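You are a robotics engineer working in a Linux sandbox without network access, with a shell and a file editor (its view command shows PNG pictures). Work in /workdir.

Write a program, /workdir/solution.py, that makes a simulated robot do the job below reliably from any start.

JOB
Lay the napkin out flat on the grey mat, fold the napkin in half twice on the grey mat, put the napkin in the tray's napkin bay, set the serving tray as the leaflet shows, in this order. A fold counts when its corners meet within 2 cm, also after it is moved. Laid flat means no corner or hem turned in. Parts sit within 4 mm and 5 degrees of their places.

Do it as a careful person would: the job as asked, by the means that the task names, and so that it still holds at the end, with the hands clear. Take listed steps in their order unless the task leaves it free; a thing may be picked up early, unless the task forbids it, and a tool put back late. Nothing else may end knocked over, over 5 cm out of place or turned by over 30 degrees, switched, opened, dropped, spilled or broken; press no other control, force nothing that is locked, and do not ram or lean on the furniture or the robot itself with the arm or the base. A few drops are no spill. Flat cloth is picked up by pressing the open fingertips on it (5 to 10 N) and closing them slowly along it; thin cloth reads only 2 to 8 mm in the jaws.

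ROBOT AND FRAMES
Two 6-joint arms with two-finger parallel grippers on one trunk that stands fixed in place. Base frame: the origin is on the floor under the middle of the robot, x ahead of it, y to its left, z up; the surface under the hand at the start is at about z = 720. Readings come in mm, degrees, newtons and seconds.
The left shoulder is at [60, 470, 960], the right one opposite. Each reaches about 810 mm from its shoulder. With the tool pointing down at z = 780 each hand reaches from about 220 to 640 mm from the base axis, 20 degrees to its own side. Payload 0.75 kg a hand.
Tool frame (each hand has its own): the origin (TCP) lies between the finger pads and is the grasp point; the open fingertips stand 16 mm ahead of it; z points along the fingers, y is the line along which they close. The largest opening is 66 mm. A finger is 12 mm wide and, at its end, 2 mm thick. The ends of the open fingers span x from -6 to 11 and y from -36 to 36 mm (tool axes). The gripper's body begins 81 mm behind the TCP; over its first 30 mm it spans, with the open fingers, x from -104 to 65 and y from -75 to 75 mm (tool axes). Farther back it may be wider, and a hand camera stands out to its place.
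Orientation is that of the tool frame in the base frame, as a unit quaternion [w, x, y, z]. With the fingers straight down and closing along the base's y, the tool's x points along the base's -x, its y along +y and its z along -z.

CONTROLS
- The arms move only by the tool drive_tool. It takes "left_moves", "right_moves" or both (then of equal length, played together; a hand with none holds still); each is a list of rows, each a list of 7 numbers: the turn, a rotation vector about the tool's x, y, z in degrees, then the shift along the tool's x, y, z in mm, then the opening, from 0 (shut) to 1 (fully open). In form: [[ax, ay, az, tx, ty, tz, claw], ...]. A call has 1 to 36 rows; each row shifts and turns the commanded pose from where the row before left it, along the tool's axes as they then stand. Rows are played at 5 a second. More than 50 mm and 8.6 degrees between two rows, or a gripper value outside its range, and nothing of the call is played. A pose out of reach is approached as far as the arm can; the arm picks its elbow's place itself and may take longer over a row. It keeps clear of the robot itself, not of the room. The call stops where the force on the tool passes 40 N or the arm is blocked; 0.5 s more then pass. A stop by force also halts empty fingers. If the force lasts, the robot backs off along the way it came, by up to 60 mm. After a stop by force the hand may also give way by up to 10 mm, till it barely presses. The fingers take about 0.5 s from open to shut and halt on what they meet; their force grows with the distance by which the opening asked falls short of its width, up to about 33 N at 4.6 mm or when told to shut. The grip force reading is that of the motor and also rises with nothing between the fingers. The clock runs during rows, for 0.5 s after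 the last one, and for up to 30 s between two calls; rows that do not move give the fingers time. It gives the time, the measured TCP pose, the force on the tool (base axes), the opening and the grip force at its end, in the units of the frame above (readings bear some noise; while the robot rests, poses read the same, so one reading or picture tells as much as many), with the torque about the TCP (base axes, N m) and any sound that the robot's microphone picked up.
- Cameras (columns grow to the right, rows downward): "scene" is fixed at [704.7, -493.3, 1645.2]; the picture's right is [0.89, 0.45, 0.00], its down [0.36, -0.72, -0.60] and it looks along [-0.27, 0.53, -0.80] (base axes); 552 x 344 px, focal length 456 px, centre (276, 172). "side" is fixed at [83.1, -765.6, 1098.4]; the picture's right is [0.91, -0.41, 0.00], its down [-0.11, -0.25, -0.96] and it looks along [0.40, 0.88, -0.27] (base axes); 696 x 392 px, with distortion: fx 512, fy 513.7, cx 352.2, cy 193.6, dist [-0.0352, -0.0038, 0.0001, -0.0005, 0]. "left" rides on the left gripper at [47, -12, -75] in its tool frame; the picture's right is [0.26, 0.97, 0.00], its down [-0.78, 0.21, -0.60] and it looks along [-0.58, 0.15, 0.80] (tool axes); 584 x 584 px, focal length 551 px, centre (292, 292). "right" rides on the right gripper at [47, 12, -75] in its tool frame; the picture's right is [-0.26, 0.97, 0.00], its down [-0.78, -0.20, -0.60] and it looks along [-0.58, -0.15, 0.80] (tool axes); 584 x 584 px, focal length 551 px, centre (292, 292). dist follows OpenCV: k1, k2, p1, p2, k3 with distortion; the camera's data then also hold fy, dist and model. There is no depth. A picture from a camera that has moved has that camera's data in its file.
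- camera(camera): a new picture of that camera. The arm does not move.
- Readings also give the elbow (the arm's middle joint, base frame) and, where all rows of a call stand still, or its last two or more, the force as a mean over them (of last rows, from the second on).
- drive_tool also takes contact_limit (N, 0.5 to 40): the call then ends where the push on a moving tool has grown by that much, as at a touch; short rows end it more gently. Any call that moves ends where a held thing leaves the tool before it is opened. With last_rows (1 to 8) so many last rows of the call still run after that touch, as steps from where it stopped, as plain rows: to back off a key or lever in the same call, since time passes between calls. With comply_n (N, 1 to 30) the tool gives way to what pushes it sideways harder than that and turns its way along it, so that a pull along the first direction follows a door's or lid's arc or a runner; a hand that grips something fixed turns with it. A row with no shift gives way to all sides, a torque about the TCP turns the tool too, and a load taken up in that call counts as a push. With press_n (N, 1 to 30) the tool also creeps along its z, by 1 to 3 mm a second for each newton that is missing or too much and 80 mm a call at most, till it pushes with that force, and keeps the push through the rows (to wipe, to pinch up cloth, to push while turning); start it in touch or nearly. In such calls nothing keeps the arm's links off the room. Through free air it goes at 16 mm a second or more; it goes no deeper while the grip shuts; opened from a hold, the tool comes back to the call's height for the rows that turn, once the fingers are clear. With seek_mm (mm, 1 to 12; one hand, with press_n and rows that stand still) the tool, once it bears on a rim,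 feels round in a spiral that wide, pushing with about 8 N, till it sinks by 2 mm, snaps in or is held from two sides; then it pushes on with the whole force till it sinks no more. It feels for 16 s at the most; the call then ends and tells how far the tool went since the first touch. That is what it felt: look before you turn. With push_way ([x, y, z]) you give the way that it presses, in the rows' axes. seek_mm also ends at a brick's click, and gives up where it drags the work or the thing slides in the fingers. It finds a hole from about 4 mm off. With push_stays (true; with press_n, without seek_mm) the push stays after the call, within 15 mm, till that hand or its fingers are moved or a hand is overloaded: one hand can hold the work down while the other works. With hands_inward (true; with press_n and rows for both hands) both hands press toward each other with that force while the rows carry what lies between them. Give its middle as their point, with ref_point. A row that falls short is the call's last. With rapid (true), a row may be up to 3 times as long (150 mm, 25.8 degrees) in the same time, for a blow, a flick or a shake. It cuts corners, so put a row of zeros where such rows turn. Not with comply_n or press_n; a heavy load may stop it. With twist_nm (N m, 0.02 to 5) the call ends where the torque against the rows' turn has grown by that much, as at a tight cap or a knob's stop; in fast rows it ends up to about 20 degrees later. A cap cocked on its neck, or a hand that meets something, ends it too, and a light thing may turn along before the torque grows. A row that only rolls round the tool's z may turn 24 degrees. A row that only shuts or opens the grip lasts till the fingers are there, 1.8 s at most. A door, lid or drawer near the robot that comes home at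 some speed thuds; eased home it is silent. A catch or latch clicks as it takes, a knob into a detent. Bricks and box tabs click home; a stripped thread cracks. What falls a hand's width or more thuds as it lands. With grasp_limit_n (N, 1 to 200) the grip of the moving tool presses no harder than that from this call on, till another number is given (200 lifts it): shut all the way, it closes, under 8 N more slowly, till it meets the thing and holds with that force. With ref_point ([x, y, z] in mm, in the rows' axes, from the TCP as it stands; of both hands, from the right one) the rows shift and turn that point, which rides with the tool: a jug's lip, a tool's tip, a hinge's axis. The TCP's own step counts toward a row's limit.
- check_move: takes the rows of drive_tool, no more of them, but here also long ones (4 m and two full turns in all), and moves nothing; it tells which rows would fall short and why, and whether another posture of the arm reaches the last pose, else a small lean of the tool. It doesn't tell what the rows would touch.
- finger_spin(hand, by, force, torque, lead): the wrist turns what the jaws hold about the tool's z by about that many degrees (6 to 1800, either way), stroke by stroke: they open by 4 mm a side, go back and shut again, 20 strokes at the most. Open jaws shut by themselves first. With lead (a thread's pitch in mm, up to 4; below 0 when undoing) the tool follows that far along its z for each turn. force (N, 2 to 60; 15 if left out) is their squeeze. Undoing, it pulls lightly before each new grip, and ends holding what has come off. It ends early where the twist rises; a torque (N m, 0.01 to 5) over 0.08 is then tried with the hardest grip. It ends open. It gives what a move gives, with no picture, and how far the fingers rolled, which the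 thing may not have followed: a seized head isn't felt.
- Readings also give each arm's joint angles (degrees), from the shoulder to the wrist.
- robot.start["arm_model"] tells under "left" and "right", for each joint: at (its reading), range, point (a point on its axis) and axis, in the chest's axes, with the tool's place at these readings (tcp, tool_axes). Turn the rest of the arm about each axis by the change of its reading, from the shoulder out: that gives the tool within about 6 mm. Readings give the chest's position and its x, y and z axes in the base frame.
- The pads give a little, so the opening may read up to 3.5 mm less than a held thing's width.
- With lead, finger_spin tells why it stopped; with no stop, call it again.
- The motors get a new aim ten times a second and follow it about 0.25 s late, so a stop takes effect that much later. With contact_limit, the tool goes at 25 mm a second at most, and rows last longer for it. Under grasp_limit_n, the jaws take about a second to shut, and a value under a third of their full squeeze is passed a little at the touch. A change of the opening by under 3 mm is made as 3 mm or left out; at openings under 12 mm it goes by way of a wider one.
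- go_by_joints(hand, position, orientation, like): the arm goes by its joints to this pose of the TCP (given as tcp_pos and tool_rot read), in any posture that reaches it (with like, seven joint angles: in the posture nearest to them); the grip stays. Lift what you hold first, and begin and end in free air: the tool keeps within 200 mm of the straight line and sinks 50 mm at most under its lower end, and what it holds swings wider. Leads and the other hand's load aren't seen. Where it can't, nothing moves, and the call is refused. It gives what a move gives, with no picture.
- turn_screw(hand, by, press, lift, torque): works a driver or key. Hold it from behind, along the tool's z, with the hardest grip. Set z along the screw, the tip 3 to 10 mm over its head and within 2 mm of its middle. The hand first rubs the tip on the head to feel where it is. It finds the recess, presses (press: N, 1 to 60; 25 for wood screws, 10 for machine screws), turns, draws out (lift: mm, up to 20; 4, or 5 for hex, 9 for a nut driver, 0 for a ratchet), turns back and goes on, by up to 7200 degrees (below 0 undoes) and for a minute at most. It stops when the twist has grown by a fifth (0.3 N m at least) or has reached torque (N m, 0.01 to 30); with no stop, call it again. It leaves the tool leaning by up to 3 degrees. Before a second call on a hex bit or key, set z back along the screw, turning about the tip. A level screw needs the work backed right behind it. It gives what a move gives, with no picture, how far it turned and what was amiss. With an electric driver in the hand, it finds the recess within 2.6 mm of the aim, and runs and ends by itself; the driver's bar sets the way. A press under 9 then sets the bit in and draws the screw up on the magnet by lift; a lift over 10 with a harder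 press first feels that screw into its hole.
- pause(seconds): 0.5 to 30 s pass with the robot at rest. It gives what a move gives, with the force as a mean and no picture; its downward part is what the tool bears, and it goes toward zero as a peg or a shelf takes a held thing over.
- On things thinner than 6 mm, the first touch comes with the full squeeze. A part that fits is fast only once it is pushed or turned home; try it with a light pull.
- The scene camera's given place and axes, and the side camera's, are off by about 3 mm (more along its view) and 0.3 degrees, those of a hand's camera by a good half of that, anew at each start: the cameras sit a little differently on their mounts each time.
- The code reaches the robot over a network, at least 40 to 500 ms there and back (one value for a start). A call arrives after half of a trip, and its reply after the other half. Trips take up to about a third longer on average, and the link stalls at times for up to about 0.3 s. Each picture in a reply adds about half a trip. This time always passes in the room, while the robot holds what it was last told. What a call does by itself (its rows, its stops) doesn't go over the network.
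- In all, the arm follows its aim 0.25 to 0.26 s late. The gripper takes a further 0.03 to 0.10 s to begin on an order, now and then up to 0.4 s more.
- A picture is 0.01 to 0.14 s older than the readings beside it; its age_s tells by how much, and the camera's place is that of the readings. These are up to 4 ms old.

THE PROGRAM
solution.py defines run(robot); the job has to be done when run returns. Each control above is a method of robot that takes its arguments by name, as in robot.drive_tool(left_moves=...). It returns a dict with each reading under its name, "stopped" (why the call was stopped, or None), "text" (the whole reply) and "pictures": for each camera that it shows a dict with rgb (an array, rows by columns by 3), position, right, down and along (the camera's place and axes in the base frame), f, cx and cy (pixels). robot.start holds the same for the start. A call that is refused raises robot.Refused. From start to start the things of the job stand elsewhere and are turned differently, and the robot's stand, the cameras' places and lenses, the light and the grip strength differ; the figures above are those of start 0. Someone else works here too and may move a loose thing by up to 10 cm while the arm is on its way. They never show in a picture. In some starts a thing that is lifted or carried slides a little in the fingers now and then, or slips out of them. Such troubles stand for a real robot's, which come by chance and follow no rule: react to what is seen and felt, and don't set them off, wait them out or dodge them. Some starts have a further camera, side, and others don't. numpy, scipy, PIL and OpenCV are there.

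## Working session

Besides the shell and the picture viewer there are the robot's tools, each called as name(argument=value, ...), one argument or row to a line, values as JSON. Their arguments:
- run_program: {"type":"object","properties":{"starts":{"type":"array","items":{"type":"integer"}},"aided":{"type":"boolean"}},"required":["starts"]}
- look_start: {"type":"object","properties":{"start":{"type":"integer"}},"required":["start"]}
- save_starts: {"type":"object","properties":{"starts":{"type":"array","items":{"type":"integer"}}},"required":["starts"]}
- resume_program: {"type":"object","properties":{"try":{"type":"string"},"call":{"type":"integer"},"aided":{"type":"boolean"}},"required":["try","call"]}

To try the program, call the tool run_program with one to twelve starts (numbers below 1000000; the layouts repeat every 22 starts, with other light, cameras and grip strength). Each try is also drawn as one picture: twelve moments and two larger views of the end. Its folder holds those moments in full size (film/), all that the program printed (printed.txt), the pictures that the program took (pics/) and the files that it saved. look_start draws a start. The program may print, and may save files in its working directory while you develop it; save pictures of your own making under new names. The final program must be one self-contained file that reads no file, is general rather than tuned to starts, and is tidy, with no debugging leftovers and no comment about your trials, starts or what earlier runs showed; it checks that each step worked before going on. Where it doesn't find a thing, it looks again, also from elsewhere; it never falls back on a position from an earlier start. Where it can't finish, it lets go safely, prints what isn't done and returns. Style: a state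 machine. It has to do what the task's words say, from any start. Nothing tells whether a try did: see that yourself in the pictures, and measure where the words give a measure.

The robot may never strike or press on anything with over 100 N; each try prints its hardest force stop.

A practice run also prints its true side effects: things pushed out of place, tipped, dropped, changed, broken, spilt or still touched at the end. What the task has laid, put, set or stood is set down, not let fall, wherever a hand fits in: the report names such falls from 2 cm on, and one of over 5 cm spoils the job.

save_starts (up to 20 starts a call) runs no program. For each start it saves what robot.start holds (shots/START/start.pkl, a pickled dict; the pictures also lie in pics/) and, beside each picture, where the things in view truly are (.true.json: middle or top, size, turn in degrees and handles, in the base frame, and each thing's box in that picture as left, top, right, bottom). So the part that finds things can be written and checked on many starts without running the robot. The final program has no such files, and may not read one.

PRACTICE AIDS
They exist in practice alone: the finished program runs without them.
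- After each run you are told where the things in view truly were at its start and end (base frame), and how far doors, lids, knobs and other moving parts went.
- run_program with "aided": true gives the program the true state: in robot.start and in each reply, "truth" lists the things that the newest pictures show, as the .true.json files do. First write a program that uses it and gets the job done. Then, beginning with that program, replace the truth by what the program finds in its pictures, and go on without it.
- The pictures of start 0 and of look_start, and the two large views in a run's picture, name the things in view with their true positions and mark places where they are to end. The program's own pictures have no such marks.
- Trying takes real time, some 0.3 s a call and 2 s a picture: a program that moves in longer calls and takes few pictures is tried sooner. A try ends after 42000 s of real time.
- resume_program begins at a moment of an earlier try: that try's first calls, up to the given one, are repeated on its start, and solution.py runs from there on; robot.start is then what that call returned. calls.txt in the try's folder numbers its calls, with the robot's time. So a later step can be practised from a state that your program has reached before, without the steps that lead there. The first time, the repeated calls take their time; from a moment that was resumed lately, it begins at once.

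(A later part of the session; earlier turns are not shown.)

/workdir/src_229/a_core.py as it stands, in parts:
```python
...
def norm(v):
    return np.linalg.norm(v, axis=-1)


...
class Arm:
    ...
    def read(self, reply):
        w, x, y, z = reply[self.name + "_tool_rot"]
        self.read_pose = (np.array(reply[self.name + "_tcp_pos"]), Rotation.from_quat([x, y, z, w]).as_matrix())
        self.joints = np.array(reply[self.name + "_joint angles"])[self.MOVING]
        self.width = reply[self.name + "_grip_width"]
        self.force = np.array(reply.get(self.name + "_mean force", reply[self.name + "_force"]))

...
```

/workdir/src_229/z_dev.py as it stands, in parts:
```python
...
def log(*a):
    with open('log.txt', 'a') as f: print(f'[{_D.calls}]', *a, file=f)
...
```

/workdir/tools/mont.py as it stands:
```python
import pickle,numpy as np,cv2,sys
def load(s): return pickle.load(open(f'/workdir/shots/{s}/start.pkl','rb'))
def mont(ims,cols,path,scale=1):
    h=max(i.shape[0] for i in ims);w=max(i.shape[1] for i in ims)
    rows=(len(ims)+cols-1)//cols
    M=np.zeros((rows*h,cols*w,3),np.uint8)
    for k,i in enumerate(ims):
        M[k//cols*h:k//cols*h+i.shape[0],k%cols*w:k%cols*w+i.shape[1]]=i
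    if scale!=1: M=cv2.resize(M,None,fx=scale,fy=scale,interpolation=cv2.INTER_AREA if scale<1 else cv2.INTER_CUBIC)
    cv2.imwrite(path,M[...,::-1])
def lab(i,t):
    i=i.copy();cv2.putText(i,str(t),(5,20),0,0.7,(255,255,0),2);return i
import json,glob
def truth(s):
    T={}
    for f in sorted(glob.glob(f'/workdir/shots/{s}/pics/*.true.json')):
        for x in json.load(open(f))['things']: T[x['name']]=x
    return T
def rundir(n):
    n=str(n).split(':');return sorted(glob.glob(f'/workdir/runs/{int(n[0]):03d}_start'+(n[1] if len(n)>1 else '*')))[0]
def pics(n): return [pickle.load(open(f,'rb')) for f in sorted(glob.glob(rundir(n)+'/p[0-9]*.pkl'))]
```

```bash
cd /workdir; cat src/d_cloth_sight.py; cat tools/mo.py
```

```text
# ------------------------------------------------------- seeing the napkin

NAPKIN = 372.0      # length of a hem
CHECK = NAPKIN / 12.5   # period of its pattern


def redness(rgb):
    r, g, b = np.moveaxis(rgb / (rgb.sum(-1, keepdims=True) + 40), -1, 0)
    return r - g - 1.6 * np.abs(g - b - 0.004) - np.maximum(g - b - 0.025, 0)


def checks(red):
    """The red checks of the napkin and the pink ones that adjoin them."""
    pink = cv2.morphologyEx((red > 0.028).astype(np.uint8), cv2.MORPH_OPEN, disc(3))
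    strong = cv2.morphologyEx((red > 0.085).astype(np.uint8), cv2.MORPH_OPEN, disc(3))
    _, labels = cv2.connectedComponents(pink)
    return np.isin(labels, np.unique(labels[(strong > 0) & (pink > 0)])).astype(np.uint8)


def outline_in(view, distance):
    """Where a picture shows the napkin (1), something else (0) or nothing that can be told (-1)."""
    per_mm = view.focal[0] / distance
    mask = cv2.morphologyEx(checks(redness(balanced(view))), cv2.MORPH_CLOSE, disc(24 * per_mm))
    mask = cv2.dilate(mask, disc(6 * per_mm)).astype(np.int8)
    mask[view.free() == 0] = -1
    return mask


def sample(image, pixels, outside):
    u = np.round(pixels).astype(int)
    inside = (u >= 0).all(-1) & (u < image.shape[1::-1]).all(-1)
    return np.where(inside, image[np.where(inside, u[..., 1], 0), np.where(inside, u[..., 0], 0)], outside)


def red_stripe(view, spot, way):
    """How far that way from a spot the middle of the nearest red stripe lies."""
    steps, rows = np.arange(-44.0, 45.0), np.arange(-30.0, 31.0, 2)[:, None]
    red = view.shows(redness(balanced(view)), spot + rows[..., None] * np.cross(way, UP) + steps[:, None] * way)
    weights = np.isfinite(red) * np.cos(steps / 90 * np.pi) ** 2 * np.cos(rows / 64 * np.pi) + 1e-9
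    red = np.clip(np.nan_to_num(red), 0, 0.25)
    wave = ((red - np.average(red, 1, weights, keepdims=True)) * weights).sum(0) @ np.exp(-2j * np.pi / CHECK * steps)
    return -CHECK * np.angle(wave) / (2 * np.pi)


def arch_mouth(view, spot, way):
    """The shadow under an arch in a hem that runs across that way, close by the spot."""
    points = spot + np.arange(-26.0, 17.0)[:, None, None] * way + np.arange(-28.0, 29.0)[:, None] * np.cross(way, UP)
    light = cv2.GaussianBlur(np.nan_to_num(view.shows(view.rgb[..., 0], points), nan=255), (0, 0), 3)
    log('   mouth', points.reshape(-1, 3)[light.argmin()] - spot, round(light.min() / np.median(light[0]), 2))  #D
    if light.min() > 0.8 * np.median(light[0]):
        raise Trouble("the hem did not rise")
    return points.reshape(-1, 3)[light.argmin()]


def under_stripe(view, frame, red):
    """How wide a stripe of that colour, the under half's first, a low view shows along the left end of the strip's crease."""
    points = frame.place(np.arange(-30.0, 110) - frame.size[0] / 2, frame.size[1] / 2 - np.arange(18.0, 78)[:, None])
    rgb = np.nan_to_num(view.shows(balanced(view), points))
    image = (rgb[..., 0] - rgb[..., 1]) / (rgb.sum(-1) + 40)
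    pink = cv2.morphologyEx((image > np.median(image[:, :10]) + 0.04).astype(np.uint8), cv2.MORPH_OPEN, disc(3))
    profile = np.take_along_axis(image, ndimage.grey_opening(pink.argmax(1), 23)[:, None] + np.arange(56), 1).mean(0)
    like = (profile > np.percentile(profile, (12, 88)).mean()) == red
    log('   wall', np.round(profile[:40:2] * 100).astype(int).tolist())  #D
    return 4 + like[4:].argmin() if like[4] else 0


def relief(views, points):
    """How high over a grid of points the views agree best on the pattern."""
    images, heights, misfits = [np.log(balanced(view) + 20) for view in views], np.arange(-4.0, 40), []
    with warnings.catch_warnings(action="ignore"):
        for height in heights:
            layers = np.array([view.shows(image, points + height * UP) for view, image in zip(views, images)])
            layers -= np.nanmean(layers + 0 * layers.sum(0), (1, 2), keepdims=True)
            misfits.append(cv2.GaussianBlur(np.fmin(np.sqrt(np.nanvar(layers, 0, ddof=1).sum(-1)), 0.3), (0, 0), 2))
    return ndimage.median_filter(heights[np.argmin(misfits, 0)], 5)


class Hanging:
    """The lower end of the hanging napkin, carved out by its outlines in several views."""

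    def __init__(self, views, grip):
        self.views = views
        self.masks = [outline_in(view, norm(view.eye[:2] - grip[:2])) for view in views]
        span = np.arange(-170, 171, 4.0)
        grid = np.stack(np.meshgrid(grip[0] + span, grip[1] + span, np.arange(max(grip[2] - 600, TABLE + 40), grip[2] - 80, 4.0),
                                    indexing="ij"), -1)
        votes = np.array([sample(mask, view.project(grid), -1) for view, mask in zip(views, self.masks)])
        labels, _ = ndimage.label((votes != 0).all(0) & ((votes > 0).sum(0) >= 2), np.ones((3, 3, 3)))
        sizes = np.bincount(labels.ravel(), minlength=2)[1:]
        log('   voxels', sorted(sizes)[-3:])  #D
        if sizes.max() < 200:
            raise Trouble("the napkin is not seen hanging from the hand")
        self.tip = self.lowest(grid[np.isin(labels, 1 + np.flatnonzero(sizes > 0.05 * sizes.max()))])
        # Seen edge-on, the very tip is too thin to show, so one view may miss it.
        self.tip = self.lowest(grid[(norm(grid - self.tip) < 38) & ((votes > 0).sum(0) >= 2)])
        self.sure = all(sample(mask, view.project(self.tip - 12 * UP), -1) >= 0 for view, mask in zip(views, self.masks))

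    @staticmethod
    def lowest(points):
        points = points[points[:, 2] < points[:, 2].min() + 3]
        return points[np.argmin(norm(points - np.median(points, 0)))] + UP

    def section(self, height):
        """The middle of the napkin that far above its tip, and the way from there to one of its hems."""
        middle = self.tip
        for level in np.linspace(0, height, int(height / 6) + 1)[1:]:
            middle = at(middle, self.tip[2] + level)
            acrosses, middles, halves = [], [], []
            steps = np.arange(-level * 1.5 - 15, level * 1.5 + 15)
            for view, mask in zip(self.views, self.masks):
                across = unit(np.cross(UP, middle - view.eye))
                runs, count = ndimage.label(sample(mask, view.project(middle + steps[:, None] * across), -1) > 0)
                if count:
                    run = steps[runs == runs[runs > 0][np.argmin(np.abs(steps[runs > 0]))]]
                    acrosses.append(across[:2])
                    middles.append(run.mean())
                    halves.append(max(np.ptp(run) / 2 - 3, 0))
            if len(acrosses) < 2:
                raise Trouble("the napkin's tip is not seen clearly")
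            middle = middle + at(np.linalg.lstsq(acrosses, middles, rcond=None)[0], 0)
        ways = np.array([heading(a) for a in range(0, 180, 3)])
        shares = np.abs(ways[:, :2] @ np.transpose(acrosses))
        lengths = np.minimum(shares @ halves / (shares ** 2).sum(1), 1.1 * height)
        best = np.argmin(norm(shares * lengths[:, None] - halves))
        return middle, ways[best] * lengths[best]


class Lying:
    """The outline and pattern of the napkin where it lies, from views above it."""

    def __init__(self, views, level=TABLE + 1):
        self.level, points = level, plan(level)
        images = [balanced(view) for view in views]
        self.red = mosaic(views, map(redness, images), points)
        pink, strong = (cv2.morphologyEx((self.red > least).astype(np.uint8), cv2.MORPH_OPEN, disc(3))
                        for least in (0.026, 0.085))
        pink &= cv2.dilate(strong, disc(44 / CELL))
        labels, _ = ndimage.label(cv2.morphologyEx(pink, cv2.MORPH_CLOSE, disc(34 / CELL)))
        sizes = np.bincount(labels.ravel(), minlength=2)[1:] * CELL ** 2
        if sizes.max() < 0.04 * NAPKIN ** 2:
            raise Trouble("the napkin is not seen")
        self.mask = self.with_white_checks(labels == 1 + sizes.argmax(), mosaic(views, [rgb.min(-1) for rgb in images], points))
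        self.share = self.mask.sum() * CELL ** 2 / NAPKIN ** 2
        self.points = points[self.mask]
        self.outline = points[self.mask & ~ndimage.binary_erosion(self.mask)]
        self.hidden = points[self.mask & ndimage.binary_dilation(np.isnan(self.red), iterations=3)]
        middle, size, yaw = cv2.minAreaRect(self.outline[:, :2].astype(np.float32))
        self.frame = Frame(middle, wrap(yaw, 90), np.array(size if abs(wrap(yaw, 180)) < 45 else size[::-1]) + CELL)

    @staticmethod
    def with_white_checks(mask, light):
        """Add the light patches on the border of the coloured checks, unless they reach far out as the table does."""
        gap = ndimage.distance_transform_edt(~mask) * CELL
        ground = smoothed(np.where((gap > 14) & (gap < 30), light, np.nan), 10)
        patches, _ = ndimage.label((gap > 0) & (light > 1.3 * ground) & (light > 0.5 * np.nanpercentile(light[mask], 80)))
        mask = mask | ~np.isin(patches, [0, *np.unique(patches[gap > 20])])
        labels, _ = ndimage.label(cv2.morphologyEx(mask.astype(np.uint8), cv2.MORPH_OPEN, disc(3)))
        return ndimage.binary_fill_holes(labels == 1 + np.bincount(labels.ravel())[1:].argmax())

    def depth(self, spots):
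        """How far inside the outline the spots lie."""
        cells = np.moveaxis(np.asarray(spots)[..., :2] - PLAN_CORNER, -1, 0) / CELL
        return ndimage.map_coordinates(ndimage.distance_transform_edt(self.mask) * CELL, cells.reshape(2, -1), order=1)

    def stripes(self, spot, yaws, reach=36.0):
        """Strength and phase, as complex numbers, of the stripes that cross each yaw round a spot."""
        offsets, red = self.points - at(spot, self.level), np.nan_to_num(np.clip(self.red[self.mask], 0, 0.25))
        near = norm(offsets) < reach
        if not near.any():
            raise Trouble("the napkin lies out of shape")
        weights = np.cos(norm(offsets[near]) / reach * np.pi / 2)
        red = (red[near] - np.average(red[near], weights=weights)) * weights / weights.sum()
        return np.exp(-2j * np.pi / CHECK * np.array([heading(yaw) for yaw in yaws]) @ offsets[near].T) @ red

    def threads(self, spot, yaws, reach=36.0):
        """That one of the yaws along which the threads run round a spot."""
        return yaws[np.argmax(np.abs(self.stripes(spot, yaws, reach)) + np.abs(self.stripes(spot, yaws + 90, reach)))]

    def extent(self, spot, yaw):
        """The length along the thread through a spot that runs about that way, and how far past a red stripe's middle it ends."""
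        yaw = self.threads(spot, yaw + np.arange(-12, 12.1, 0.5), 44)
        runs, sides = Frame(spot, yaw, self.frame.size).own(self.points).T
        lanes = [runs[np.abs(sides - side) < 1.5] for side in range(-15, 16, 3)]
        near, far = np.median([(lane.min(initial=0), lane.max(initial=0)) for lane in lanes], 0)
        return far - near, far + CHECK * np.angle(self.stripes(spot, [yaw], 44)[0]) / (2 * np.pi)

    def corner(self, outward):
        """The corner that points about that way: its place, the ways of its hems and how much is cut off it."""
        point = self.outline[np.argmax(self.outline @ heading(outward))]
        near = self.points[norm(self.points - point) < 50]
        yaw = self.threads(near.mean(0), bearing(near.mean(0) - point) - 45 + np.arange(-30.0, 31.0))
        hems = heading([yaw, yaw + 90])
        place = at((np.min(near @ hems.T, 0) - CELL / 2) @ hems, self.level)
        return place, hems, norm(self.outline - place).min()

    def has_like_hems(self, corner, hems):
        """Whether both hems of a corner run along stripes of the same colour."""
        first, second = self.stripes(corner + hems.sum(0) * 46, bearing(-hems), 44)
        return abs(np.angle(first / second)) < 1.1

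    def corners(self):
        """What corner() tells, for all four in the order of the frame's."""
        return [np.array(values) for values in zip(*[self.corner(self.frame.yaw + angle) for angle in (-135, -45, 45, 135)])]

    def hem(self, outward):
        """A point for each millimetre of the hem that faces that way, from its right end on."""
        first, last = (self.corner(outward + angle)[0] for angle in (-55, 55))
        along = unit(last - first)
        out = np.cross(along, UP)
        runs, rises = (self.outline - first) @ along, (self.outline - first) @ out
        steps = np.arange(30, norm(last - first) - 25, 15)
        knots = np.array([first, *(first + along * step + out * rises[np.abs(runs - step) < 4].max() for step in steps), last])
        done = np.concatenate([[0], np.cumsum(norm(np.diff(knots, axis=0)))])
        return np.stack([np.interp(np.arange(done[-1]), done, column) for column in knots.T], -1)

    def align(self, yaw):
        """Take the side that is nearest to that yaw for the frame's x axis."""
        quarters = round((yaw - self.frame.yaw) / 90)
        self.frame = Frame(self.frame.middle, self.frame.yaw + 90 * quarters, np.roll(self.frame.size, quarters))
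        return self.frame


class Layers:
    """The folded napkin's corner that lies ahead in its frame and to that side, seen from close above.

    The top layer's corner is found by its checks; reds tells which of its two hems run along red stripes.
    """

    def __init__(self, view, napkin, side, reds):
        frame, red, steps, fits = napkin.frame, redness(balanced(view)), np.arange(-110.0, 30), []
        wave = np.clip(3 * np.cos((np.arange(-44, -1) + 2.5) / CHECK * 2 * np.pi), -1, 1)
        rows, columns = (0.5 + wave * (0.5 if is_red else -0.5) for is_red in reds)
        pattern = (0.07 * np.add.outer(rows, columns) + 0.09 * np.outer(rows, columns)).astype(np.float32)
        for yaw in frame.yaw + np.arange(-10, 11, 2):
            points = Frame(frame.place(*frame.size / 2 * [1, side]), yaw, frame.size).place(steps[:, None], side * steps, napkin.level)
            image = np.nan_to_num(view.shows(red, points))
            scores = cv2.matchTemplate(image[40:118, 40:118], pattern, cv2.TM_CCOEFF_NORMED)
            cell = np.unravel_index(np.argmax(scores + 0.002 * np.indices(scores.shape).sum(0)), scores.shape)
            fits.append((scores[cell], np.add(cell, 84), image, points))
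        self.fit, (row, column), image, points = max(fits, key=lambda fit: fit[0])
        pink = cv2.morphologyEx((image > 0.028).astype(np.uint8), cv2.MORPH_OPEN, np.ones((2, 2)))
        ends = [np.percentile((lanes * np.arange(len(steps))).max(1), 80) for lanes in (pink.T[column - 40:column], pink[row - 40:row])]
        self.corner, self.bare = points[row, column], np.maximum(np.subtract(ends, (row, column)) - 1, 0)
from geo import *
from multiprocessing import Pool
from collections import defaultdict
S=lib(); S.log=lambda *a:None; cv2.setNumThreads(1); UP=S.UP
KNOB=S.Shape([(7,11),(7,22),(4,25)])
def feats(v,part,home,span=14):
    foot,share=part.shape.fit(v,home,span); mouth=S.Shape([(part.seat.shape.rims[1][0],part.depth)])
    m=mouth.fit(v,foot,4,level=True)[1]; m2=mouth.fit(v,home,8,level=True)[1]; kf,k=KNOB.fit(v,foot,4,level=True)
    vf,vs=part.seat.shape.fit(v,home-(part.seat.height-part.depth)*UP,14)
    return share,foot[2]-home[2],m,m2,k,S.norm(kf-foot),vs
def one(d):
    out=[]
    try: L=open(d+'/log.txt').read(); I={int(c):i for i,c in enumerate(re.findall(r'^--- (\d+) camera',open(d+'/text.txt').read(),re.M))}
    except: return out
    if 'check_tray' not in L: return out
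    cs=[int(c) for c in re.findall(r'\[(\d+)\] == aim_at_seat',L)][-4:]; ids=[I[min(k for k in I if k>c)] for c in cs]
    c=int(re.findall(r'\[(\d+)\] == check_tray',L)[-1]); ids+=[I[k] for k in I if k>c][:4]
    for i in ids:
        p=pickle.load(open(d+f'/p{i:03d}.pkl','rb'))
        if p['cam']=='scene': continue
        v=mkview(S,p); best=None
        for part in S.all_parts()[4:]:
            t=tr(p,part.seat.name)
            if t:
                home=np.array([*t['centre'][:2],726+part.seat.height-part.depth]); off=S.norm(v.project(home+12*UP)-292)
                if not best or off<best[0]: best=off,part,home
        if not best: continue
        _,part,home=best; t=tr(p,part.name); closed=bool(t) and S.norm(np.array(t['centre'][:2])-home[:2])<4
        out.append((part.colour,bool(closed),feats(v,part,home)))
    return out
if __name__=='__main__':
  D=[d for d in sorted(glob.glob('/workdir/runs/*_start*')) if 215<=int(d.split('/')[-1][:3])<229]
  with Pool(2) as P: R=sum(P.map(one,D),[])
  G=defaultdict(list)
  for c,k,f in R: G[c,k].append(f)
  print('share dz mouth mouth2 knob knoboff vessel')
  for k in sorted(G): print(k,len(G[k]),*[f"{a:.2f}/{b:.2f}/{c:.2f}" for a,b,c in np.percentile(G[k],[0,50,100],0).T])
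```

```bash
cd /workdir; cat dev/main.py; echo ------; cat dev/x.py; echo ------; cat dev/k.py; echo ------; cat src/z_dev.py; cat mk.sh; ls dev
```

```text
def order():
    """options of this run; resumed runs take theirs in turn from the queue"""
    plan = json.load(open('/workdir/plan.json')); opt = dict(plan.get('all', {}))
    if _D.first['time'] > 1:
        for n, o in enumerate(plan['queue']):
            if o['start'] != start_no(): continue
            try: os.mkdir(f'/workdir/var/{n}'); opt.update(o); break
            except FileExistsError: pass
        else: raise SystemError('no order')
    return opt
def O(key, default): return _D.opt.get(key, default)
def run(robot):
    _D.first = dict(robot.start); _D.opt = order(); job = Job(dev_body(robot)); state = 'survey'
    if 'state' in _D.opt: state = load_state(job, _D.opt['state']); state = O('begin', state); job.troubles = 0
    _D.begun = _D.calls; log('options', _D.opt)
    try: job.run(state)
    except Exception: log(traceback.format_exc()); print(traceback.format_exc()[-40:])
    log(f'== end t={_D.now} real={time.time() - _D.t0:.0f}')
------
def toss(self):
    """dev: put the heap on the mat, then set the tray"""
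    b, left = self.body, self.left
    spot = at(self.mat.place(-40, 60), TABLE + 330)
    b.go(left, left.aim(spot, 20), left.aim(at(spot + [0, 60, 0], TABLE + 100), 0)); b.grip(left, JAW, 2)
    b.go(left, left.aim(at(left.place, TABLE + 300), 10))
    return 'find_parts'
if "start" in os.getcwd() and 440 <= start_no() < 880: Job.take_hem = toss
------
_carry = Job.carry_part
def topple(self):
    """dev: let a vessel and the stopper topple once"""
    part, (arm, way) = self.part, self.move
    done = self.__dict__.setdefault('knocked', [])
    if part.name in done or part not in (self.parts[(2, 3, 0)[start_no() % 3]], self.parts[-1]): return _carry(self)
    done.append(part.name)
    b = self.body; p, R = arm.pose
    lean, roll, _ = arm.stance(p, R)
    spot = at(part.foot, TABLE + part.grip + 12)
    b.go(arm, (p + 30 * UP, R, None), arm.poised(spot + 10 * UP, facing(arm.azimuth(p) + roll, lean + 42 if lean < 22 else lean - 45)), speed=80)
    b.grip(arm, JAW, 4)
    b.go(arm, (arm.place - arm.pose[1][:, 2] * 70, None, None))
    return 'find_parts'
if "start" in os.getcwd() and 440 <= start_no() < 880: Job.carry_part = topple
------


# ==== development only ====
import pickle, time, os, io, json, traceback
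np.set_printoptions(suppress=True, precision=1, linewidth=220)
class _D: n = 0; truth = {}; t0 = time.time(); now = 0; last = None; tag = ''; calls = 0; variant = 0; opt = {}; state = ''
class _Spy:
    def __init__(s, robot):
        s._r = robot; s.start = robot.start; s.Refused = robot.Refused; _D.last = robot.start; _D.t0 = time.time()
        for t in robot.start.get('truth') or []: _D.truth[t['name']] = t
    def __getattr__(s, name):
        f = getattr(s._r, name)
        def call(**kw):
            if time.time() - _D.t0 > O('real', 2400): raise SystemError('out of real time')
            _D.calls += 1; r = f(**kw)
            for t in r.get('truth') or []: _D.truth[t['name']] = t
            if 'time' in r: _D.now = r['time']; _D.last = r
            open('text.txt','a').write(f'--- {_D.calls} {name} {[(k,len(v) if isinstance(v,list) else v) for k,v in kw.items()]}\n'+r.get('text','')+'\n')
            for k in r:
                if 'out of reach' in k: log('   SHORT', k[:10], r[k])
            if r.get('stopped'): log('   STOP', name, r['stopped'][:110])
            if name == 'camera':
                p = dict(r['pictures'][kw['camera']])
                p.update(cam=kw['camera'], tag=_D.tag, state=_D.state, truth=r.get('truth'), calls=_D.calls, cal={a.name: (a.offsets, a.mount) for a in _D.body.arms},
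                         read={k: v for k, v in _D.last.items() if k not in ('pictures', 'text', 'truth', 'arm_model')})
                pickle.dump(p, open(f'p{_D.n:03d}.pkl', 'wb')); _D.n += 1
            return r
        return call
def log(*a):
    with open('log.txt', 'a') as f: print(f'[{_D.calls}]', *a, file=f)
def dev_body(robot):
    if 'arm_model' not in robot.start: robot.start['arm_model'] = pickle.load(open('/workdir/shots/0/start.pkl', 'rb'))['arm_model']
    _D.body = Body(_Spy(robot)); return _D.body
def show(arm, tag=''):
    p = arm.place; lean, yaw, side = arm.stance(*arm.pose); yaw += arm.azimuth(p)
    log(tag, arm.name, p, f'lean {lean:.1f} side {side:.1f} yaw {yaw:.1f} w {arm.width}', 'F', arm.force)
def pic(b, cam, tag=''):
    _D.tag = tag; v = b.robot.camera(camera=cam) if isinstance(cam, str) else b.view(cam); _D.tag = ''; return v
def corners(): return np.array(_D.truth['napkin']['own_corners'], float)
def gaps():
    c = corners(); return [int(norm(c[i] - c[j])) for i, j in ((0, 1), (1, 2), (2, 3), (3, 0), (0, 2), (1, 3))]
def nap(tag='', look=True):
    if not _D.truth: return
    if look and O('side', 0): pic(_D.body, 'side', tag + '_s')
    if look: pic(_D.body, 'scene', tag)
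    t = _D.truth.get('napkin')
    if t: log(tag, 'NAP', corners().astype(int).tolist(), 'open', t['lies_open'], 'top', t['top_z'], 'gaps', gaps())
def rel(tag, way):
    if not _D.truth: return
    c = corners(); c = (c - c.mean(0)) @ np.array([np.cross(way, UP), way, UP]).T
    log('   rel', tag, '(crease,way,up)', np.round(c).astype(int).tolist())
def off(part, foot):
    t = _D.truth.get(part.name)
    return '' if t is None or foot is None else foot - np.array(t['centre']) + part.height / 2 * UP
def seat_error(part):
    t, tray = _D.truth.get(part.name), _D.truth.get('serving tray')
    if t is None: return ''
    if part.is_cap: base = np.array(_D.truth[part.seat.name]['centre']) + part.seat.height / 2 * UP
    else: base = Frame(tray['centre'], tray['yaw'] + 90, (1, 1)).place(WELLS_X, part.seat, TRAY_TOP)
    return 'TRUE', np.array(t['centre']) - part.height / 2 * UP - base, 'tilt', t['tilt'], tray['centre'][:2]
def start_no(): return int(os.getcwd().split('start')[-1].split('_')[0])
class _P(pickle.Pickler):
    def persistent_id(s, o):
        if isinstance(o, Arm): return ('arm', o.name)
        if isinstance(o, Body): return ('body',)
        if globals().get(type(o).__name__) is type(o) and type(o).__module__ == Arm.__module__: return ('obj', type(o).__name__, o.__dict__)
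class _U(pickle.Unpickler):
    def persistent_load(s, k):
        if k[0] == 'arm': return getattr(_D.body, k[1])
        if k[0] == 'body': return _D.body
        o = object.__new__(globals()[k[1]]); o.__dict__.update(k[2]); return o
def save_state(job, name):
    arms = [(a.offsets, a.mount, a.command, a.opening, a.lag, a.slack, a.friction) for a in _D.body.arms]
    _P(open(f's{_D.calls:04d}_{name}.pkl', 'wb')).dump((name, _D.calls, arms, {k: v for k, v in job.__dict__.items()}, _D.truth))
def fix_shapes(job):
    new = all_parts()
    for a, b in zip(new, job.parts): a.foot, a.seated, a.setter, a.pressed = b.foot, b.seated, getattr(b, 'setter', None), getattr(b, 'pressed', b.seated or a.pressed)
    if getattr(job, 'part', None): job.part = next(p for p in new if p.name == job.part.name)
    job.parts = new
def load_state(job, path):
    name, _D.calls, arms, d, truth = _U(open(path, 'rb')).load(); job.__dict__.update(d); fix_shapes(job); _D.truth = {**truth, **_D.truth}
    for a, v in zip(_D.body.arms, arms): a.offsets, a.mount, a.command, a.opening, a.lag, a.slack, a.friction = (*v, *[np.zeros(6), np.ones(6)][len(v) - 5:])
    return name
def order():
    """options of this run; resumed runs take theirs in turn from the queue"""
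    plan = json.load(open('/workdir/plan.json')); opt = dict(plan.get('all', {}))
    if _D.first['time'] > 1:
        for n, o in enumerate(plan['queue']):
            if o['start'] != start_no(): continue
            try: os.mkdir(f'/workdir/var/{n}'); opt.update(o); break
            except FileExistsError: pass
        else: raise SystemError('no order')
    return opt
def O(key, default): return _D.opt.get(key, default)
def V(key, *values): return _D.opt.get(key, values[(start_no() // 22 + _D.variant) % len(values)])
def hangs(job, tag='hang'):
    if not _D.truth: return
    nap(tag); c = corners(); a = unit(at(job.left.tips - job.right.tips, 0))
    log('      along/across/down', np.round((c - job.left.tips) @ np.array([a, np.cross(a, UP), -UP]).T).astype(int).tolist())
def peek(job, frame):
    c = frame.place(12 - frame.size[0] / 2, frame.size[1] / 2 - 10); left = job.left
    try:
        for a, e in ((150, 35), (165, 35), (150, 45), (165, 45), (180, 45), (165, 55), (180, 60)):
            stop = left.sighting(c + 170 * (heading(frame.yaw + a) * np.cos(np.radians(e)) + UP * np.sin(np.radians(e))), c)
            if stop and stop[0][2] > TABLE + 35:
                job.body.go(left, (stop[0] + 60 * UP, stop[1], JAW), stop, speed=230); pic(job.body, left, 'low!'); job.body.go(left, (stop[0] + 90 * UP, None, JAW)); log('   peek', a, e); break
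    except Trouble as t: log('   peek', t)
cd /workdir; F=""; for n in "$@"; do F="$F dev/$n.py"; done; cat src/[a-y]_*.py src/z_dev.py $F > solution.py; python3 -m py_compile solution.py
base.py
c1.py
e1.py
e10.py
e11.py
e12.py
e13.py
e14.py
e15.py
e16.py
e17.py
e18.py
e19.py
e2.py
e20.py
e21.py
e22.py
e23.py
e24.py
e25.py
e26.py
e27.py
e28.py
e29.py
e3.py
e30.py
e31.py
e32.py
e33.py
e34.py
e35.py
e36.py
e37.py
e38.py
e39.py
e4.py
e40.py
e41.py
e42.py
e5.py
e6.py
e7.py
e8.py
e9.py
k.py
lib1.py
lib2.py
main.py
s1.py
toss.py
x.py
x1.py
x_b2.py
x_fold.py
x_trace.py
xs.py
```

```bash
cd /workdir; cat tools/nb7.py; echo -----; cat tools/nb3.py; echo ----; cat tools/geo.py; echo ----; cat tools/cp.py; echo ---; cat tools/seq.py
```

```text
import re,sys,glob,json,pickle
import numpy as np
np.set_printoptions(suppress=True,linewidth=200)
R=[]
num=lambda s:np.array([float(x) for x in re.findall(r'-?\d+\.?\d*',s)])
J=lambda l:np.array(json.loads(re.search(r'\[\[.*\]\]',l).group()),float)
for d in sorted(glob.glob('/workdir/runs/*_start*')):
    run=int(d.split('/')[-1].split('_')[0]); st=int(d.split('start')[-1])
    if run<int(sys.argv[1]): continue
    try: L=open(d+'/log.txt').read().split('\n')
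    except: continue
    src=None;state='';folded=0;k=0
    for i,l in enumerate(L):
        m=re.search(r'== (\w+) t=',l)
        if m: state=m.group(1)
        if state=='fold_first': folded=1
        if state=='lift_napkin' and 'share' in l:
            sh=float(re.search(r'share (\S+)',l).group(1)); src='flat' if sh>0.6 else 'fold' if folded else 'heap'
        if m and state=='pass_tip': src='tip'
        if state=='take_neighbour' and ' pinch ' in l: src='swap'
        if state=='take_hem' and 'hang NAP' in l: G=J(l); v=num(L[i+1].split('grip')[1])
        if state=='take_hem' and 'section' in l: sec=num(l.split('section')[1])
        if 'hung NAP' in l:
            H=J(l); T=L[i+1:i+9]; s=[x for x in T if 'seen NAP' in x]; c=[x for x in T if ' corner [' in x]
            if not s or not c: continue
            S=J(s[0]); cut=int(re.search(r'cut (\d+)',c[0]).group(1))
            hi=np.argsort(-H[:,2])[:2]; a,cc=(hi if H[hi[0],1]>H[hi[1],1] else hi[::-1]); lo=[j for j in range(4) if j not in hi]
            al=np.array([np.cos(1.2566),np.sin(1.2566),0]); fw=np.array([al[1],-al[0],0]); lo.sort(key=lambda j:H[j]@fw)
            o=np.array([60,-470,720]); 
            R.append(dict(src=src,run=run,st=st,k=k,folded=folded,a=a,tr=lo[0],cut=cut,L=v[2]-v[5],fw=(H[lo]-o)@fw,al=(H[lo]-H[cc])@al,z=H[lo,2]-720,gsep=np.linalg.norm(G[lo[0]]-G[lo[1]]),sep=np.linalg.norm(S[lo[0]]-S[lo[1]]),yaw=sec[-1],G=G[lo],sec=sec,v=v,Hc=H[cc],Ha=H[a],after=[x for x in L[i+1:i+260] if '==' in x or '!!' in x or ' pinch ' in x][:14])); k+=1
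pickle.dump(R,open('/tmp/nb7.pkl','wb'))
if len(sys.argv)>2:
    for r in R: print(r['st'],r['k'],r['src'],f"A{r['a']}T{r['tr']}",*np.round([r['L'],r['gsep'],*r['fw'],*r['al'],*r['z']]).astype(int),'sep',int(r['sep']),'cut',r['cut'])
else:
  for key in sorted(set((str(r['src']),int(r['a']),r['tr']) for r in R)):
    B=[r for r in R if (str(r['src']),r['a'],r['tr'])==key]
    if len(B)>3: print(key,len(B),'bad',np.mean([r['cut']>12 for r in B]).round(2),*[f"{n} {np.median([r[n] for r in B],0).round()}" for n in('L','gsep','fw','al','z','sep','yaw')])
  for name,f,edges in(('dfw',lambda r:r['fw'][1]-r['fw'][0],(0,10,20,35,60,100,300)),('fw0',lambda r:r['fw'][0],(-200,-50,-25,-10,10,25,100)),('dal',lambda r:r['al'][0]-r['al'][1],(-200,-50,-25,0,25,50,200)),('dz',lambda r:r['z'][0]-r['z'][1],(-200,-25,-10,0,10,25,200)),('zmin',lambda r:r['z'].min(),(-5,20,35,50,65,200))):
    print(name,*[f"[{a},{b}) {sum(r['cut']>12 for r in R if a<=f(r)<b)}/{sum(1 for r in R if a<=f(r)<b)}" for a,b in zip(edges,edges[1:])])
-----
import re,sys,glob,json
import numpy as np
from collections import Counter,defaultdict
R=[];LEN=defaultdict(list)
num=lambda s:np.array([float(x) for x in re.findall(r'-?\d+\.?\d*',s)])
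for d in sorted(glob.glob('/workdir/runs/*_start*')):
    run=int(d.split('/')[-1].split('_')[0]); st=int(d.split('start')[-1])
    if run<int(sys.argv[1]): continue
    try: L=open(d+'/log.txt').read().split('\n')
    except: continue
    src=None;state='';length=0;first=False;folded=0
    for i,l in enumerate(L):
        m=re.search(r'== (\w+) t=',l)
        if m: state=m.group(1)
        if state=='fold_first': folded=1
        if state=='lift_napkin' and 'share' in l:
            sh=float(re.search(r'share (\S+)',l).group(1)); src='flat' if sh>0.6 else 'strip' if sh>0.4 else 'square' if folded else 'heap'; first=True
        if m and state=='pass_tip': src='tip'; first=True
        if m and state=='pass_hem': src='hem'; first=True
        if state=='take_neighbour' and ' pinch ' in l: src='swap'; first=True
        if state=='take_hem' and ' grip [' in l and 'tip' in l and 'section' not in l:
            v=num(l.split('grip')[1]); length=v[2]-v[5]
            if first: LEN[src].append(int(length)); first=False
        if 'hung NAP' in l:
            H=np.array(json.loads(re.search(r'\[\[.*\]\]',l).group()),float); T=L[i+1:i+40]
            s=[x for x in T if 'seen NAP' in x]; c=[x for x in T[:8] if ' corner [' in x]
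            if not s or not c: continue
            S=np.array(json.loads(re.search(r'\[\[.*\]\]',s[0]).group()),float); cut=int(re.search(r'cut (\d+)',c[0]).group(1))
            w=[float(re.search(r' w (\S+)',x).group(1)) for x in T[:9] if ' pinch ' in x][:1]
            lo=np.argsort(H[:,2])[:2]
            R.append((src,folded,int(length),int(np.linalg.norm(S[lo[0]]-S[lo[1]])),cut,w[0] if w else 0,run,st))
for k,v in LEN.items(): print(k,len(v),'short',np.mean(np.array(v)<435).round(2),np.percentile(v,[5,25,50,75,95]), sorted(v) if k=='flat' else '')
for k in sorted(set(r[:2] for r in R),key=str):
    A=np.array([r[2:6] for r in R if r[:2]==k]); print(k,len(A),'sep',np.percentile(A[:,1],[10,25,50,75]).round(),'cut>12',(A[:,2]>12).mean().round(2),'two',(A[:,3]>2.7).mean().round(2),'good',((A[:,2]<=12)&(A[:,3]<2.7)&(A[:,3]>0.3)).mean().round(2))
A=np.array([r[2:6] for r in R])
for a,b in((0,30),(30,50),(50,80),(80,130),(130,600)):
    B=A[(A[:,1]>=a)&(A[:,1]<b)]; print('sep',a,b,len(B),'cut>12',(B[:,2]>12).mean().round(2),'two',(B[:,3]>2.7).mean().round(2))
for a,b in((400,445),(445,460),(460,480),(480,500),(500,600)):
    B=A[(A[:,0]>=a)&(A[:,0]<b)]; print('len',a,b,len(B),'cut>12',(B[:,2]>12).mean().round(2),'two',(B[:,3]>2.7).mean().round(2))
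----
import sys;sys.path.insert(0,'/workdir/tools')
import os;os.path.exists("/workdir/view/m.png") and os.remove("/workdir/view/m.png")
from mont import *
from scipy.spatial.transform import Rotation as Rot
from scipy.optimize import least_squares
np.set_printoptions(suppress=True,precision=2,linewidth=200)
def camR(p):
    R=np.array([p['right'],p['down'],p['along']]).T
    u,_,vt=np.linalg.svd(R); return u@vt
def proj(p,X,R=None,C=None):
    R=camR(p) if R is None else R; C=p['position'] if C is None else C
    c=(np.atleast_2d(X)-C)@R
    x=c[:,:2]/c[:,2:]
    if 'dist' in p:
        k=p['dist'];r2=(x**2).sum(1,keepdims=True);x=x*(1+k[0]*r2+k[1]*r2**2)
    return x*[p['f'],p.get('fy',p['f'])]+[p['cx'],p['cy']]
def circ(c,r,n=40):
    a=np.linspace(0,2*np.pi,n);return np.c_[c[0]+r*np.cos(a),c[1]+r*np.sin(a),np.full(n,c[2])]
def trayT(t):
    a=np.radians(t['yaw']+90);R=np.array([[np.cos(a),-np.sin(a),0],[np.sin(a),np.cos(a),0],[0,0,1]])
    return lambda X:np.atleast_2d(X)@R.T+[t['centre'][0],t['centre'][1],0]
def draw(im,p,X,col=(0,255,255),R=None,C=None,s=1):
    R_=camR(p) if R is None else R; C_=p['position'] if C is None else C
    if (((X-C_)@R_)[:,2]<10).any(): return
    u=proj(p,X,R,C)
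    cv2.polylines(im,[np.round((u*s-0.5)*16).astype(np.int32)],False,col,1,cv2.LINE_AA,4)
def overlay(p,T,R=None,C=None):
    im=p['rgb'].copy();f=trayT(T['serving tray'])
    rect=np.array([[-165,-135,740],[165,-135,740],[165,135,740],[-165,135,740],[-165,-135,740.]])
    for i in range(4): draw(im,p,f(np.linspace(rect[i],rect[i+1],2)),R=R,C=C)
    for k,r,z in [('salt pot',22,766),('oregano pot',22,766),('pepper pot',22,766),('oil cruet',11,815),('blue lid',22,728),('green lid',22,728),('black lid',22,728),('yellow stopper',11.5,744)]:
        draw(im,p,circ([*T[k]['centre'][:2],z],r),R=R,C=C)
    return im
def ortho(p,x0,x1,y0,y1,z,res=1.0,f=None,R=None,C=None):
    xs=np.arange(x1,x0,-res);ys=np.arange(y1,y0,-res)
    X=np.stack([*np.meshgrid(xs,ys,indexing='ij'),np.full((len(xs),len(ys)),float(z))],-1).reshape(-1,3)
    if f: X=f(X)
    u=(proj(p,X,R,C)-0.5).reshape(len(xs),len(ys),2).astype(np.float32)
    return cv2.remap(p['rgb'],u[...,0],u[...,1],cv2.INTER_CUBIC)
def grid(im,x1,y1,res,step=50):
    im=im.copy()
    for x in np.arange(np.floor(x1/step)*step,x1-im.shape[0]*res,-step):
        r=int((x1-x)/res);cv2.line(im,(0,r),(12,r),(0,255,255),1);cv2.putText(im,str(int(x)),(14,r+4),0,0.4,(0,255,255),1)
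    for y in np.arange(np.floor(y1/step)*step,y1-im.shape[1]*res,-step):
        r=int((y1-y)/res);cv2.line(im,(r,0),(r,12),(0,255,255),1);cv2.putText(im,str(int(y)),(r-10,24),0,0.4,(0,255,255),1)
    return im
import types
def lib():
    m=types.ModuleType('lib'); src=''.join(open(f).read() for f in sorted(glob.glob('/workdir/src/[a-y]_*.py')))
    m.log=print; exec(compile(src,'lib','exec'),m.__dict__); return m
_model=load(0)['arm_model']
def mkview(S,p):
    arm=None
    if p['cam'] in('left','right'):
        st=dict(p['read']);st['arm_model']=_model
        arm=S.Arm(p['cam'],st)
        if 'cal' in p: arm.offsets,arm.mount=p['cal'][p['cam']]
    if arm is None: arm=types.SimpleNamespace(name=p['cam'],joints=None,offsets=None,mount=np.zeros(6),error=lambda *a:(np.zeros(3),np.eye(3)))
    return S.View(arm,p)
def tr(p,name):
    for t in p['truth'] or []:
        if t['name']==name: return t
def marked(S,p):
    v=mkview(S,p);im=p['rgb'].copy();n=tr(p,'napkin')
    if n:
        for k,u in enumerate(v.project(np.array(n['own_corners']))):
            if abs(u).max()<3000:
                cv2.circle(im,tuple(int(x) for x in u),6,(0,255,255),1);cv2.putText(im,str(k),(int(u[0])+7,int(u[1])),0,0.5,(0,255,255),1)
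    return im
def vortho(v,x0,x1,y0,y1,z=721,res=1.0):
    xs=np.arange(x1,x0,-res);ys=np.arange(y1,y0,-res)
    X=np.stack([*np.meshgrid(xs,ys,indexing='ij'),np.full((len(xs),len(ys)),float(z))],-1)
    u=v.project(X).astype(np.float32)
    return cv2.remap(v.rgb,u[...,0],u[...,1],cv2.INTER_CUBIC)
def topview(S,p,box=(250,750,0,600),res=1.0):
    im=grid(vortho(mkview(S,p),*box,721,res),box[1],box[3],res);n=tr(p,'napkin')
    if n:
        for k,c in enumerate(n['own_corners']):
            u=(int((box[3]-c[1])/res),int((box[1]-c[0])/res));cv2.circle(im,u,4,(0,255,255),1);cv2.putText(im,str(k),(u[0]+5,u[1]),0,0.5,(0,255,255),1)
    return im
import re
def survey(S,s,run=101):
    P=pics(f'{run}:{s}'); txt=open(rundir(f'{run}:{s}')+'/printed.txt').read(); L=[l for l in txt.splitlines() if l.startswith('[')]
    cal={n:[np.array(json.loads(x)) for x in re.findall(r'\[.*?\]',l)] for n,l in zip(('left','right'),L)}
    T={}
    for p in P:
        p['cal']=cal
        for t in p['truth']: T[t['name']]=t
    return [mkview(S,p) for p in P if p['cam']!='scene'],T
----
"""cp.py run:start ids... : montage of a clean run's pictures"""
from mont import *
import os
d=rundir(sys.argv[1]); F=sorted(glob.glob(d+'/pics/*.png'),key=lambda f:int(os.path.basename(f).split('_')[0]))
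F=[f for f in F if not os.path.basename(f).startswith('000')]
C=[l.split() for l in open(d+'/calls.txt') if l.strip().endswith('camera')]
assert len(C)==len(F),(len(C),len(F))
sel=eval('lambda c,t:'+sys.argv[2]); size=int(sys.argv[3]) if len(sys.argv)>3 else 300
ims=[lab(cv2.resize(cv2.imread(f)[::-1,::-1,::-1].copy(),(size,size),interpolation=cv2.INTER_AREA),f"{c[0]} {float(c[1]):.0f}{f.split('_')[-1][0]}") for c,f in zip(C,F) if sel(int(c[0]),float(c[1]))]
print(len(ims)); mont(ims,min(len(ims),1600//size),'/workdir/view/m.png')
---
"""seq.py RUN: the states of each start, abbreviated"""
import re,glob,sys
A=dict(survey='S',lift_napkin='L',take_hem='h',pass_tip='p',lay_double='D',take_neighbour='N',take_side='n',swap_diagonal='x',right_part='R',lay_flat='F',spread='s',hand_over_hem='O',pinch_hem='o',fold_first='1',settle_strip='e',take_end='t',open_flap='f',find_napkin='?',find_parts='P',seat_part='+',check_tray='C',press_cap='^',fold_second='2',check_square='c',stow='W',check_bay='B',recover='',shake_out='k',check_strip='v',mark_hem='m')
for f in sorted(glob.glob(f'/workdir/runs/{sys.argv[1]}_*/log.txt'),key=lambda f:int(f.split('start')[1].split('/')[0])):
    o=''
    for l in open(f):
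        m=re.match(r'\[(\d+)\] == (\w+)',l)
        if m: o+=(f' [{m[1]}]' if m[2] in('lift_napkin',) else '')+A.get(m[2],'')
        if '!!' in l: o+='!'
    print(f.split('/')[3][9:],o[:170])
```

```bash
cd /workdir; cat > tools/nb8.py <<'E'
import re,sys,glob,json
import numpy as np
from collections import Counter
R=[]
for d in sorted(glob.glob('/workdir/runs/*_start*')):
    run=int(d.split('/')[-1].split('_')[0])
    try: L=open(d+'/log.txt').read().split('\n')
    except: continue
    state='';cur=None
    for i,l in enumerate(L):
        m=re.search(r'== (\w+) t=(\S+)',l)
        if m:
            state=m.group(1);t=float(m.group(2))
            if state=='take_neighbour': cur=dict(run=run,st=d.split('start')[-1],cuts=[],ws=[],call=l.split(']')[0][1:],ears=0,along=None)
            elif cur and state=='lay_flat': cur['t0']=t
            elif cur and 't0' in cur and state in('mark_hem','hand_over_hem','lift_napkin','take_hem'): cur['end']=state; cur['dt']=t-cur['t0']; R.append(cur); cur=None
        if cur is None: continue
        if state=='take_neighbour':
            m=re.search(r' corner \[(.*?)\] cut (\d+)',l)
            if m: cur['cuts'].append(int(m[2])); cur['c']=np.array(m[1].split(),float)
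            m=re.search(r' pinch \[(.*?)\].* w (\S+)',l)
            if m:
                cur['ws'].append(float(m[2]))
                if 'c' in cur: cur['along']=round(np.linalg.norm((np.array(m[1].split(),float)-cur['c'])[:2]))
        if state=='spread':
            if ' ear ' in l and 'NAP' not in l: cur['ears']+=1
            m=re.search(r'share (\S+)',l)
            if m: cur.setdefault('share',float(m[1]))
R=[r for r in R if r['cuts'] and r['run']>=int(sys.argv[1])]
for a,b in((0,6),(6,13),(13,20),(20,30),(30,99)):
    B=[r for r in R if a<=r['cuts'][-1]<b]
    if B: print(a,b,len(B),Counter(r['end'] for r in B),'dt',np.median([r['dt'] for r in B]).round(),'ears',np.mean([r['ears'] for r in B]).round(2),'share',np.median([r.get('share',0) for r in B]))
for r in R:
    if r['cuts'][-1]>=13: print(r['run'],r['st'],r['call'],r['cuts'],r['ws'],r['along'],r.get('share'),r['ears'],r['end'],round(r['dt']))
E
python3 tools/nb8.py 100 | tail -90
```

```text
0 6 101 Counter({'hand_over_hem': 40, 'mark_hem': 39, 'lift_napkin': 22}) dt 115.0 ears 0.29 share 0.95
6 13 61 Counter({'mark_hem': 25, 'hand_over_hem': 18, 'lift_napkin': 17, 'take_hem': 1}) dt 116.0 ears 0.28 share 0.94
13 20 18 Counter({'lift_napkin': 11, 'mark_hem': 4, 'hand_over_hem': 2, 'take_hem': 1}) dt 108.0 ears 0.94 share 0.9
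20 30 13 Counter({'lift_napkin': 4, 'mark_hem': 4, 'hand_over_hem': 3, 'take_hem': 2}) dt 131.0 ears 1.23 share 0.96
109 15 103 [14] [6.2] 31 None 0 take_hem 21
192 10 106 [17] [2.8] 36 0.95 0 hand_over_hem 71
192 19 56 [25] [1.9] 36 0.92 0 hand_over_hem 91
192 19 234 [15] [1.9] 36 0.88 0 lift_napkin 163
214 73 61 [22] [20.5] 36 None 0 take_hem 22
214 73 148 [25] [2.2] 36 0.98 0 hand_over_hem 64
216 171 153 [15] [3.6] 36 0.9 0 hand_over_hem 74
218 230 204 [16] [2.2] 36 0.91 4 lift_napkin 250
218 268 241 [16] [2.2] 36 0.94 0 lift_napkin 121
218 291 354 [24] [1.1] 36 0.97 0 hand_over_hem 69
219 313 79 [26] [3.0] 36 0.96 2 lift_napkin 136
219 361 59 [14] [3.5] 36 0.49 0 lift_napkin 47
219 391 164 [19] [0.0, 3.4] 46 0.48 0 lift_napkin 43
220 179 344 [17] [2.8] 36 0.99 1 mark_hem 156
220 396 184 [15] [2.2] 36 0.9 3 mark_hem 167
220 400 485 [23] [2.2] 36 1.0 0 mark_hem 72
220 404 61 [17] [1.9] 36 0.93 4 lift_napkin 310
220 404 345 [18] [1.9] 36 0.92 0 mark_hem 98
221 420 186 [26] [2.2] 36 0.92 4 mark_hem 278
221 421 357 [25] [1.6] 36 0.98 5 lift_napkin 220
221 429 62 [26] [1.4] 36 0.97 1 lift_napkin 379
221 435 191 [25] [2.4] 36 0.83 1 mark_hem 131
225 418 429 [16] [1.9] 36 0.86 5 lift_napkin 271
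225 422 523 [17] [1.7] 36 0.47 0 lift_napkin 41
227 355 214 [19] [2.6] 36 0.49 0 lift_napkin 41
227 355 333 [26] [1.6] 36 0.96 1 lift_napkin 142
227 355 692 [23] [2.9] 36 None 0 take_hem 23
227 358 154 [16] [1.5] 36 0.92 0 mark_hem 118
227 361 420 [13] [2.4] 36 0.46 0 lift_napkin 49
227 362 1080 [17] [2.2] 36 0.9 0 lift_napkin 124
227 368 426 [23] [2.0] 36 0.98 2 mark_hem 157
```

```bash
cd /workdir; cat > tools/nb9.py <<'E'
import re,sys,glob
import numpy as np
from collections import defaultdict
G=defaultdict(list)
for d in sorted(glob.glob('/workdir/runs/*_start*')):
    run=int(d.split('/')[-1].split('_')[0])
    if run<int(sys.argv[1]): continue
    try: L=open(d+'/log.txt').read().split('\n')
    except: continue
    cuts=None;pend=None
    for l in L:
        if '== ' in l: pend=None
        m=re.search(r'cuts \[(.*?)\]',l)
        if m:
            c=np.array(m[1].split(),float)
            if pend: G[pend[1]].append((run,int(cuts[pend[0]]),int(c[pend[0]]))); pend=None
            cuts=c
        m=re.search(r'\]\s+ear (\d) (\d)',l)
        if m: pend=(int(m[1]),int(m[2]))
for k in sorted(G): print(k,len(G[k]),np.mean([c<13 for _,_,c in G[k]]).round(2),G[k])
E
python3 tools/nb9.py 222; python3 tools/nb7.py 220; grep -n "turn_out\|def " dev/e3[5-9].py dev/e4*.py | head -40; cat plan.json
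```

```text
1 15 0.67 [(225, 15, 14), (225, 28, 30), (225, 18, 19), (225, 17, 16), (225, 12, 9), (225, 20, 18), (227, 22, 6), (227, 12, 7), (227, 10, 10), (227, 12, 7), (227, 11, 12), (227, 12, 10), (227, 10, 9), (227, 11, 8), (227, 10, 7)]
2 4 0.5 [(225, 14, 11), (225, 30, 25), (225, 17, 21), (225, 18, 4)]
3 1 0.0 [(225, 25, 24)]
4 1 0.0 [(225, 24, 15)]
('fold', 2, 1) 4 bad 0.0 L 495.0 gsep 44.0 fw [-10.   8.] al [220. 216.] z [46. 72.] sep 65.0 yaw 14.0
('fold', 2, 3) 8 bad 0.5 L 473.0 gsep 32.0 fw [-7.  4.] al [259. 226.] z [64. 72.] sep 43.0 yaw 30.0
('heap', 0, 1) 44 bad 0.18 L 459.0 gsep 61.0 fw [-21.  46.] al [213. 195.] z [30. 52.] sep 122.0 yaw 34.0
('heap', 0, 3) 4 bad 0.5 L 461.0 gsep 24.0 fw [27. 33.] al [195. 165.] z [ 64. 130.] sep 157.0 yaw 51.0
('tip', 0, 1) 38 bad 0.63 L 471.0 gsep 74.0 fw [-14.   5.] al [208. 213.] z [61. 62.] sep 48.0 yaw 69.0
('tip', 0, 3) 25 bad 0.84 L 467.0 gsep 34.0 fw [ 6. 20.] al [212. 219.] z [73. 70.] sep 27.0 yaw 9.0
('tip', 2, 1) 9 bad 0.56 L 475.0 gsep 57.0 fw [-10.  -2.] al [202. 190.] z [56. 66.] sep 35.0 yaw 12.0
('tip', 2, 3) 15 bad 0.53 L 467.0 gsep 44.0 fw [-15.  -3.] al [215. 191.] z [74. 63.] sep 32.0 yaw 10.0
('tip', 3, 0) 5 bad 0.8 L 471.0 gsep 71.0 fw [-33. -15.] al [185. 239.] z [70. 38.] sep 64.0 yaw 57.0
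('tip', 3, 2) 4 bad 0.25 L 475.0 gsep 96.0 fw [-39. -24.] al [227. 197.] z [38. 64.] sep 55.0 yaw 27.0
dfw [0,10) 33/51 [10,20) 27/41 [20,35) 16/28 [35,60) 7/22 [60,100) 0/23 [100,300) 0/1
fw0 [-200,-50) 1/7 [-50,-25) 17/45 [-25,-10) 17/37 [-10,10) 26/50 [10,25) 14/17 [25,100) 8/10
dal [-200,-50) 10/14 [-50,-25) 16/18 [-25,0) 22/35 [0,25) 20/50 [25,50) 8/32 [50,200) 7/16
dz [-200,-25) 7/43 [-25,-10) 13/35 [-10,0) 10/14 [0,10) 14/20 [10,25) 15/22 [25,200) 24/31
zmin [-5,20) 0/4 [20,35) 7/43 [35,50) 24/43 [50,65) 24/37 [65,200) 28/39
dev/e35.py:1:def run(robot):
dev/e36.py:1:def run(robot):
dev/e37.py:1:def run(robot):
dev/e37.py:4:    def st(s,z,pt): return (*posed(L,at(p-u*s,720+z),yaw,-w,pt),None)
dev/e38.py:1:def run(robot):
dev/e38.py:3:    def cyc(tag):
dev/e39.py:1:def run(robot):
dev/e4.py:1:def run(robot):
dev/e40.py:1:def run(robot):
dev/e40.py:7:    def st(s,z,pt): return (*posed(L,at(p-u*s,720+z),yaw,-w,pt),None)
dev/e41.py:1:def run(robot):
dev/e42.py:1:def run(robot):
dev/e42.py:6:    def st(s,z,pt): return (*posed(L,at(p+f*s,720+z),yaw,ax,pt),None)
{"all":{"real":5},"queue":[]}
```

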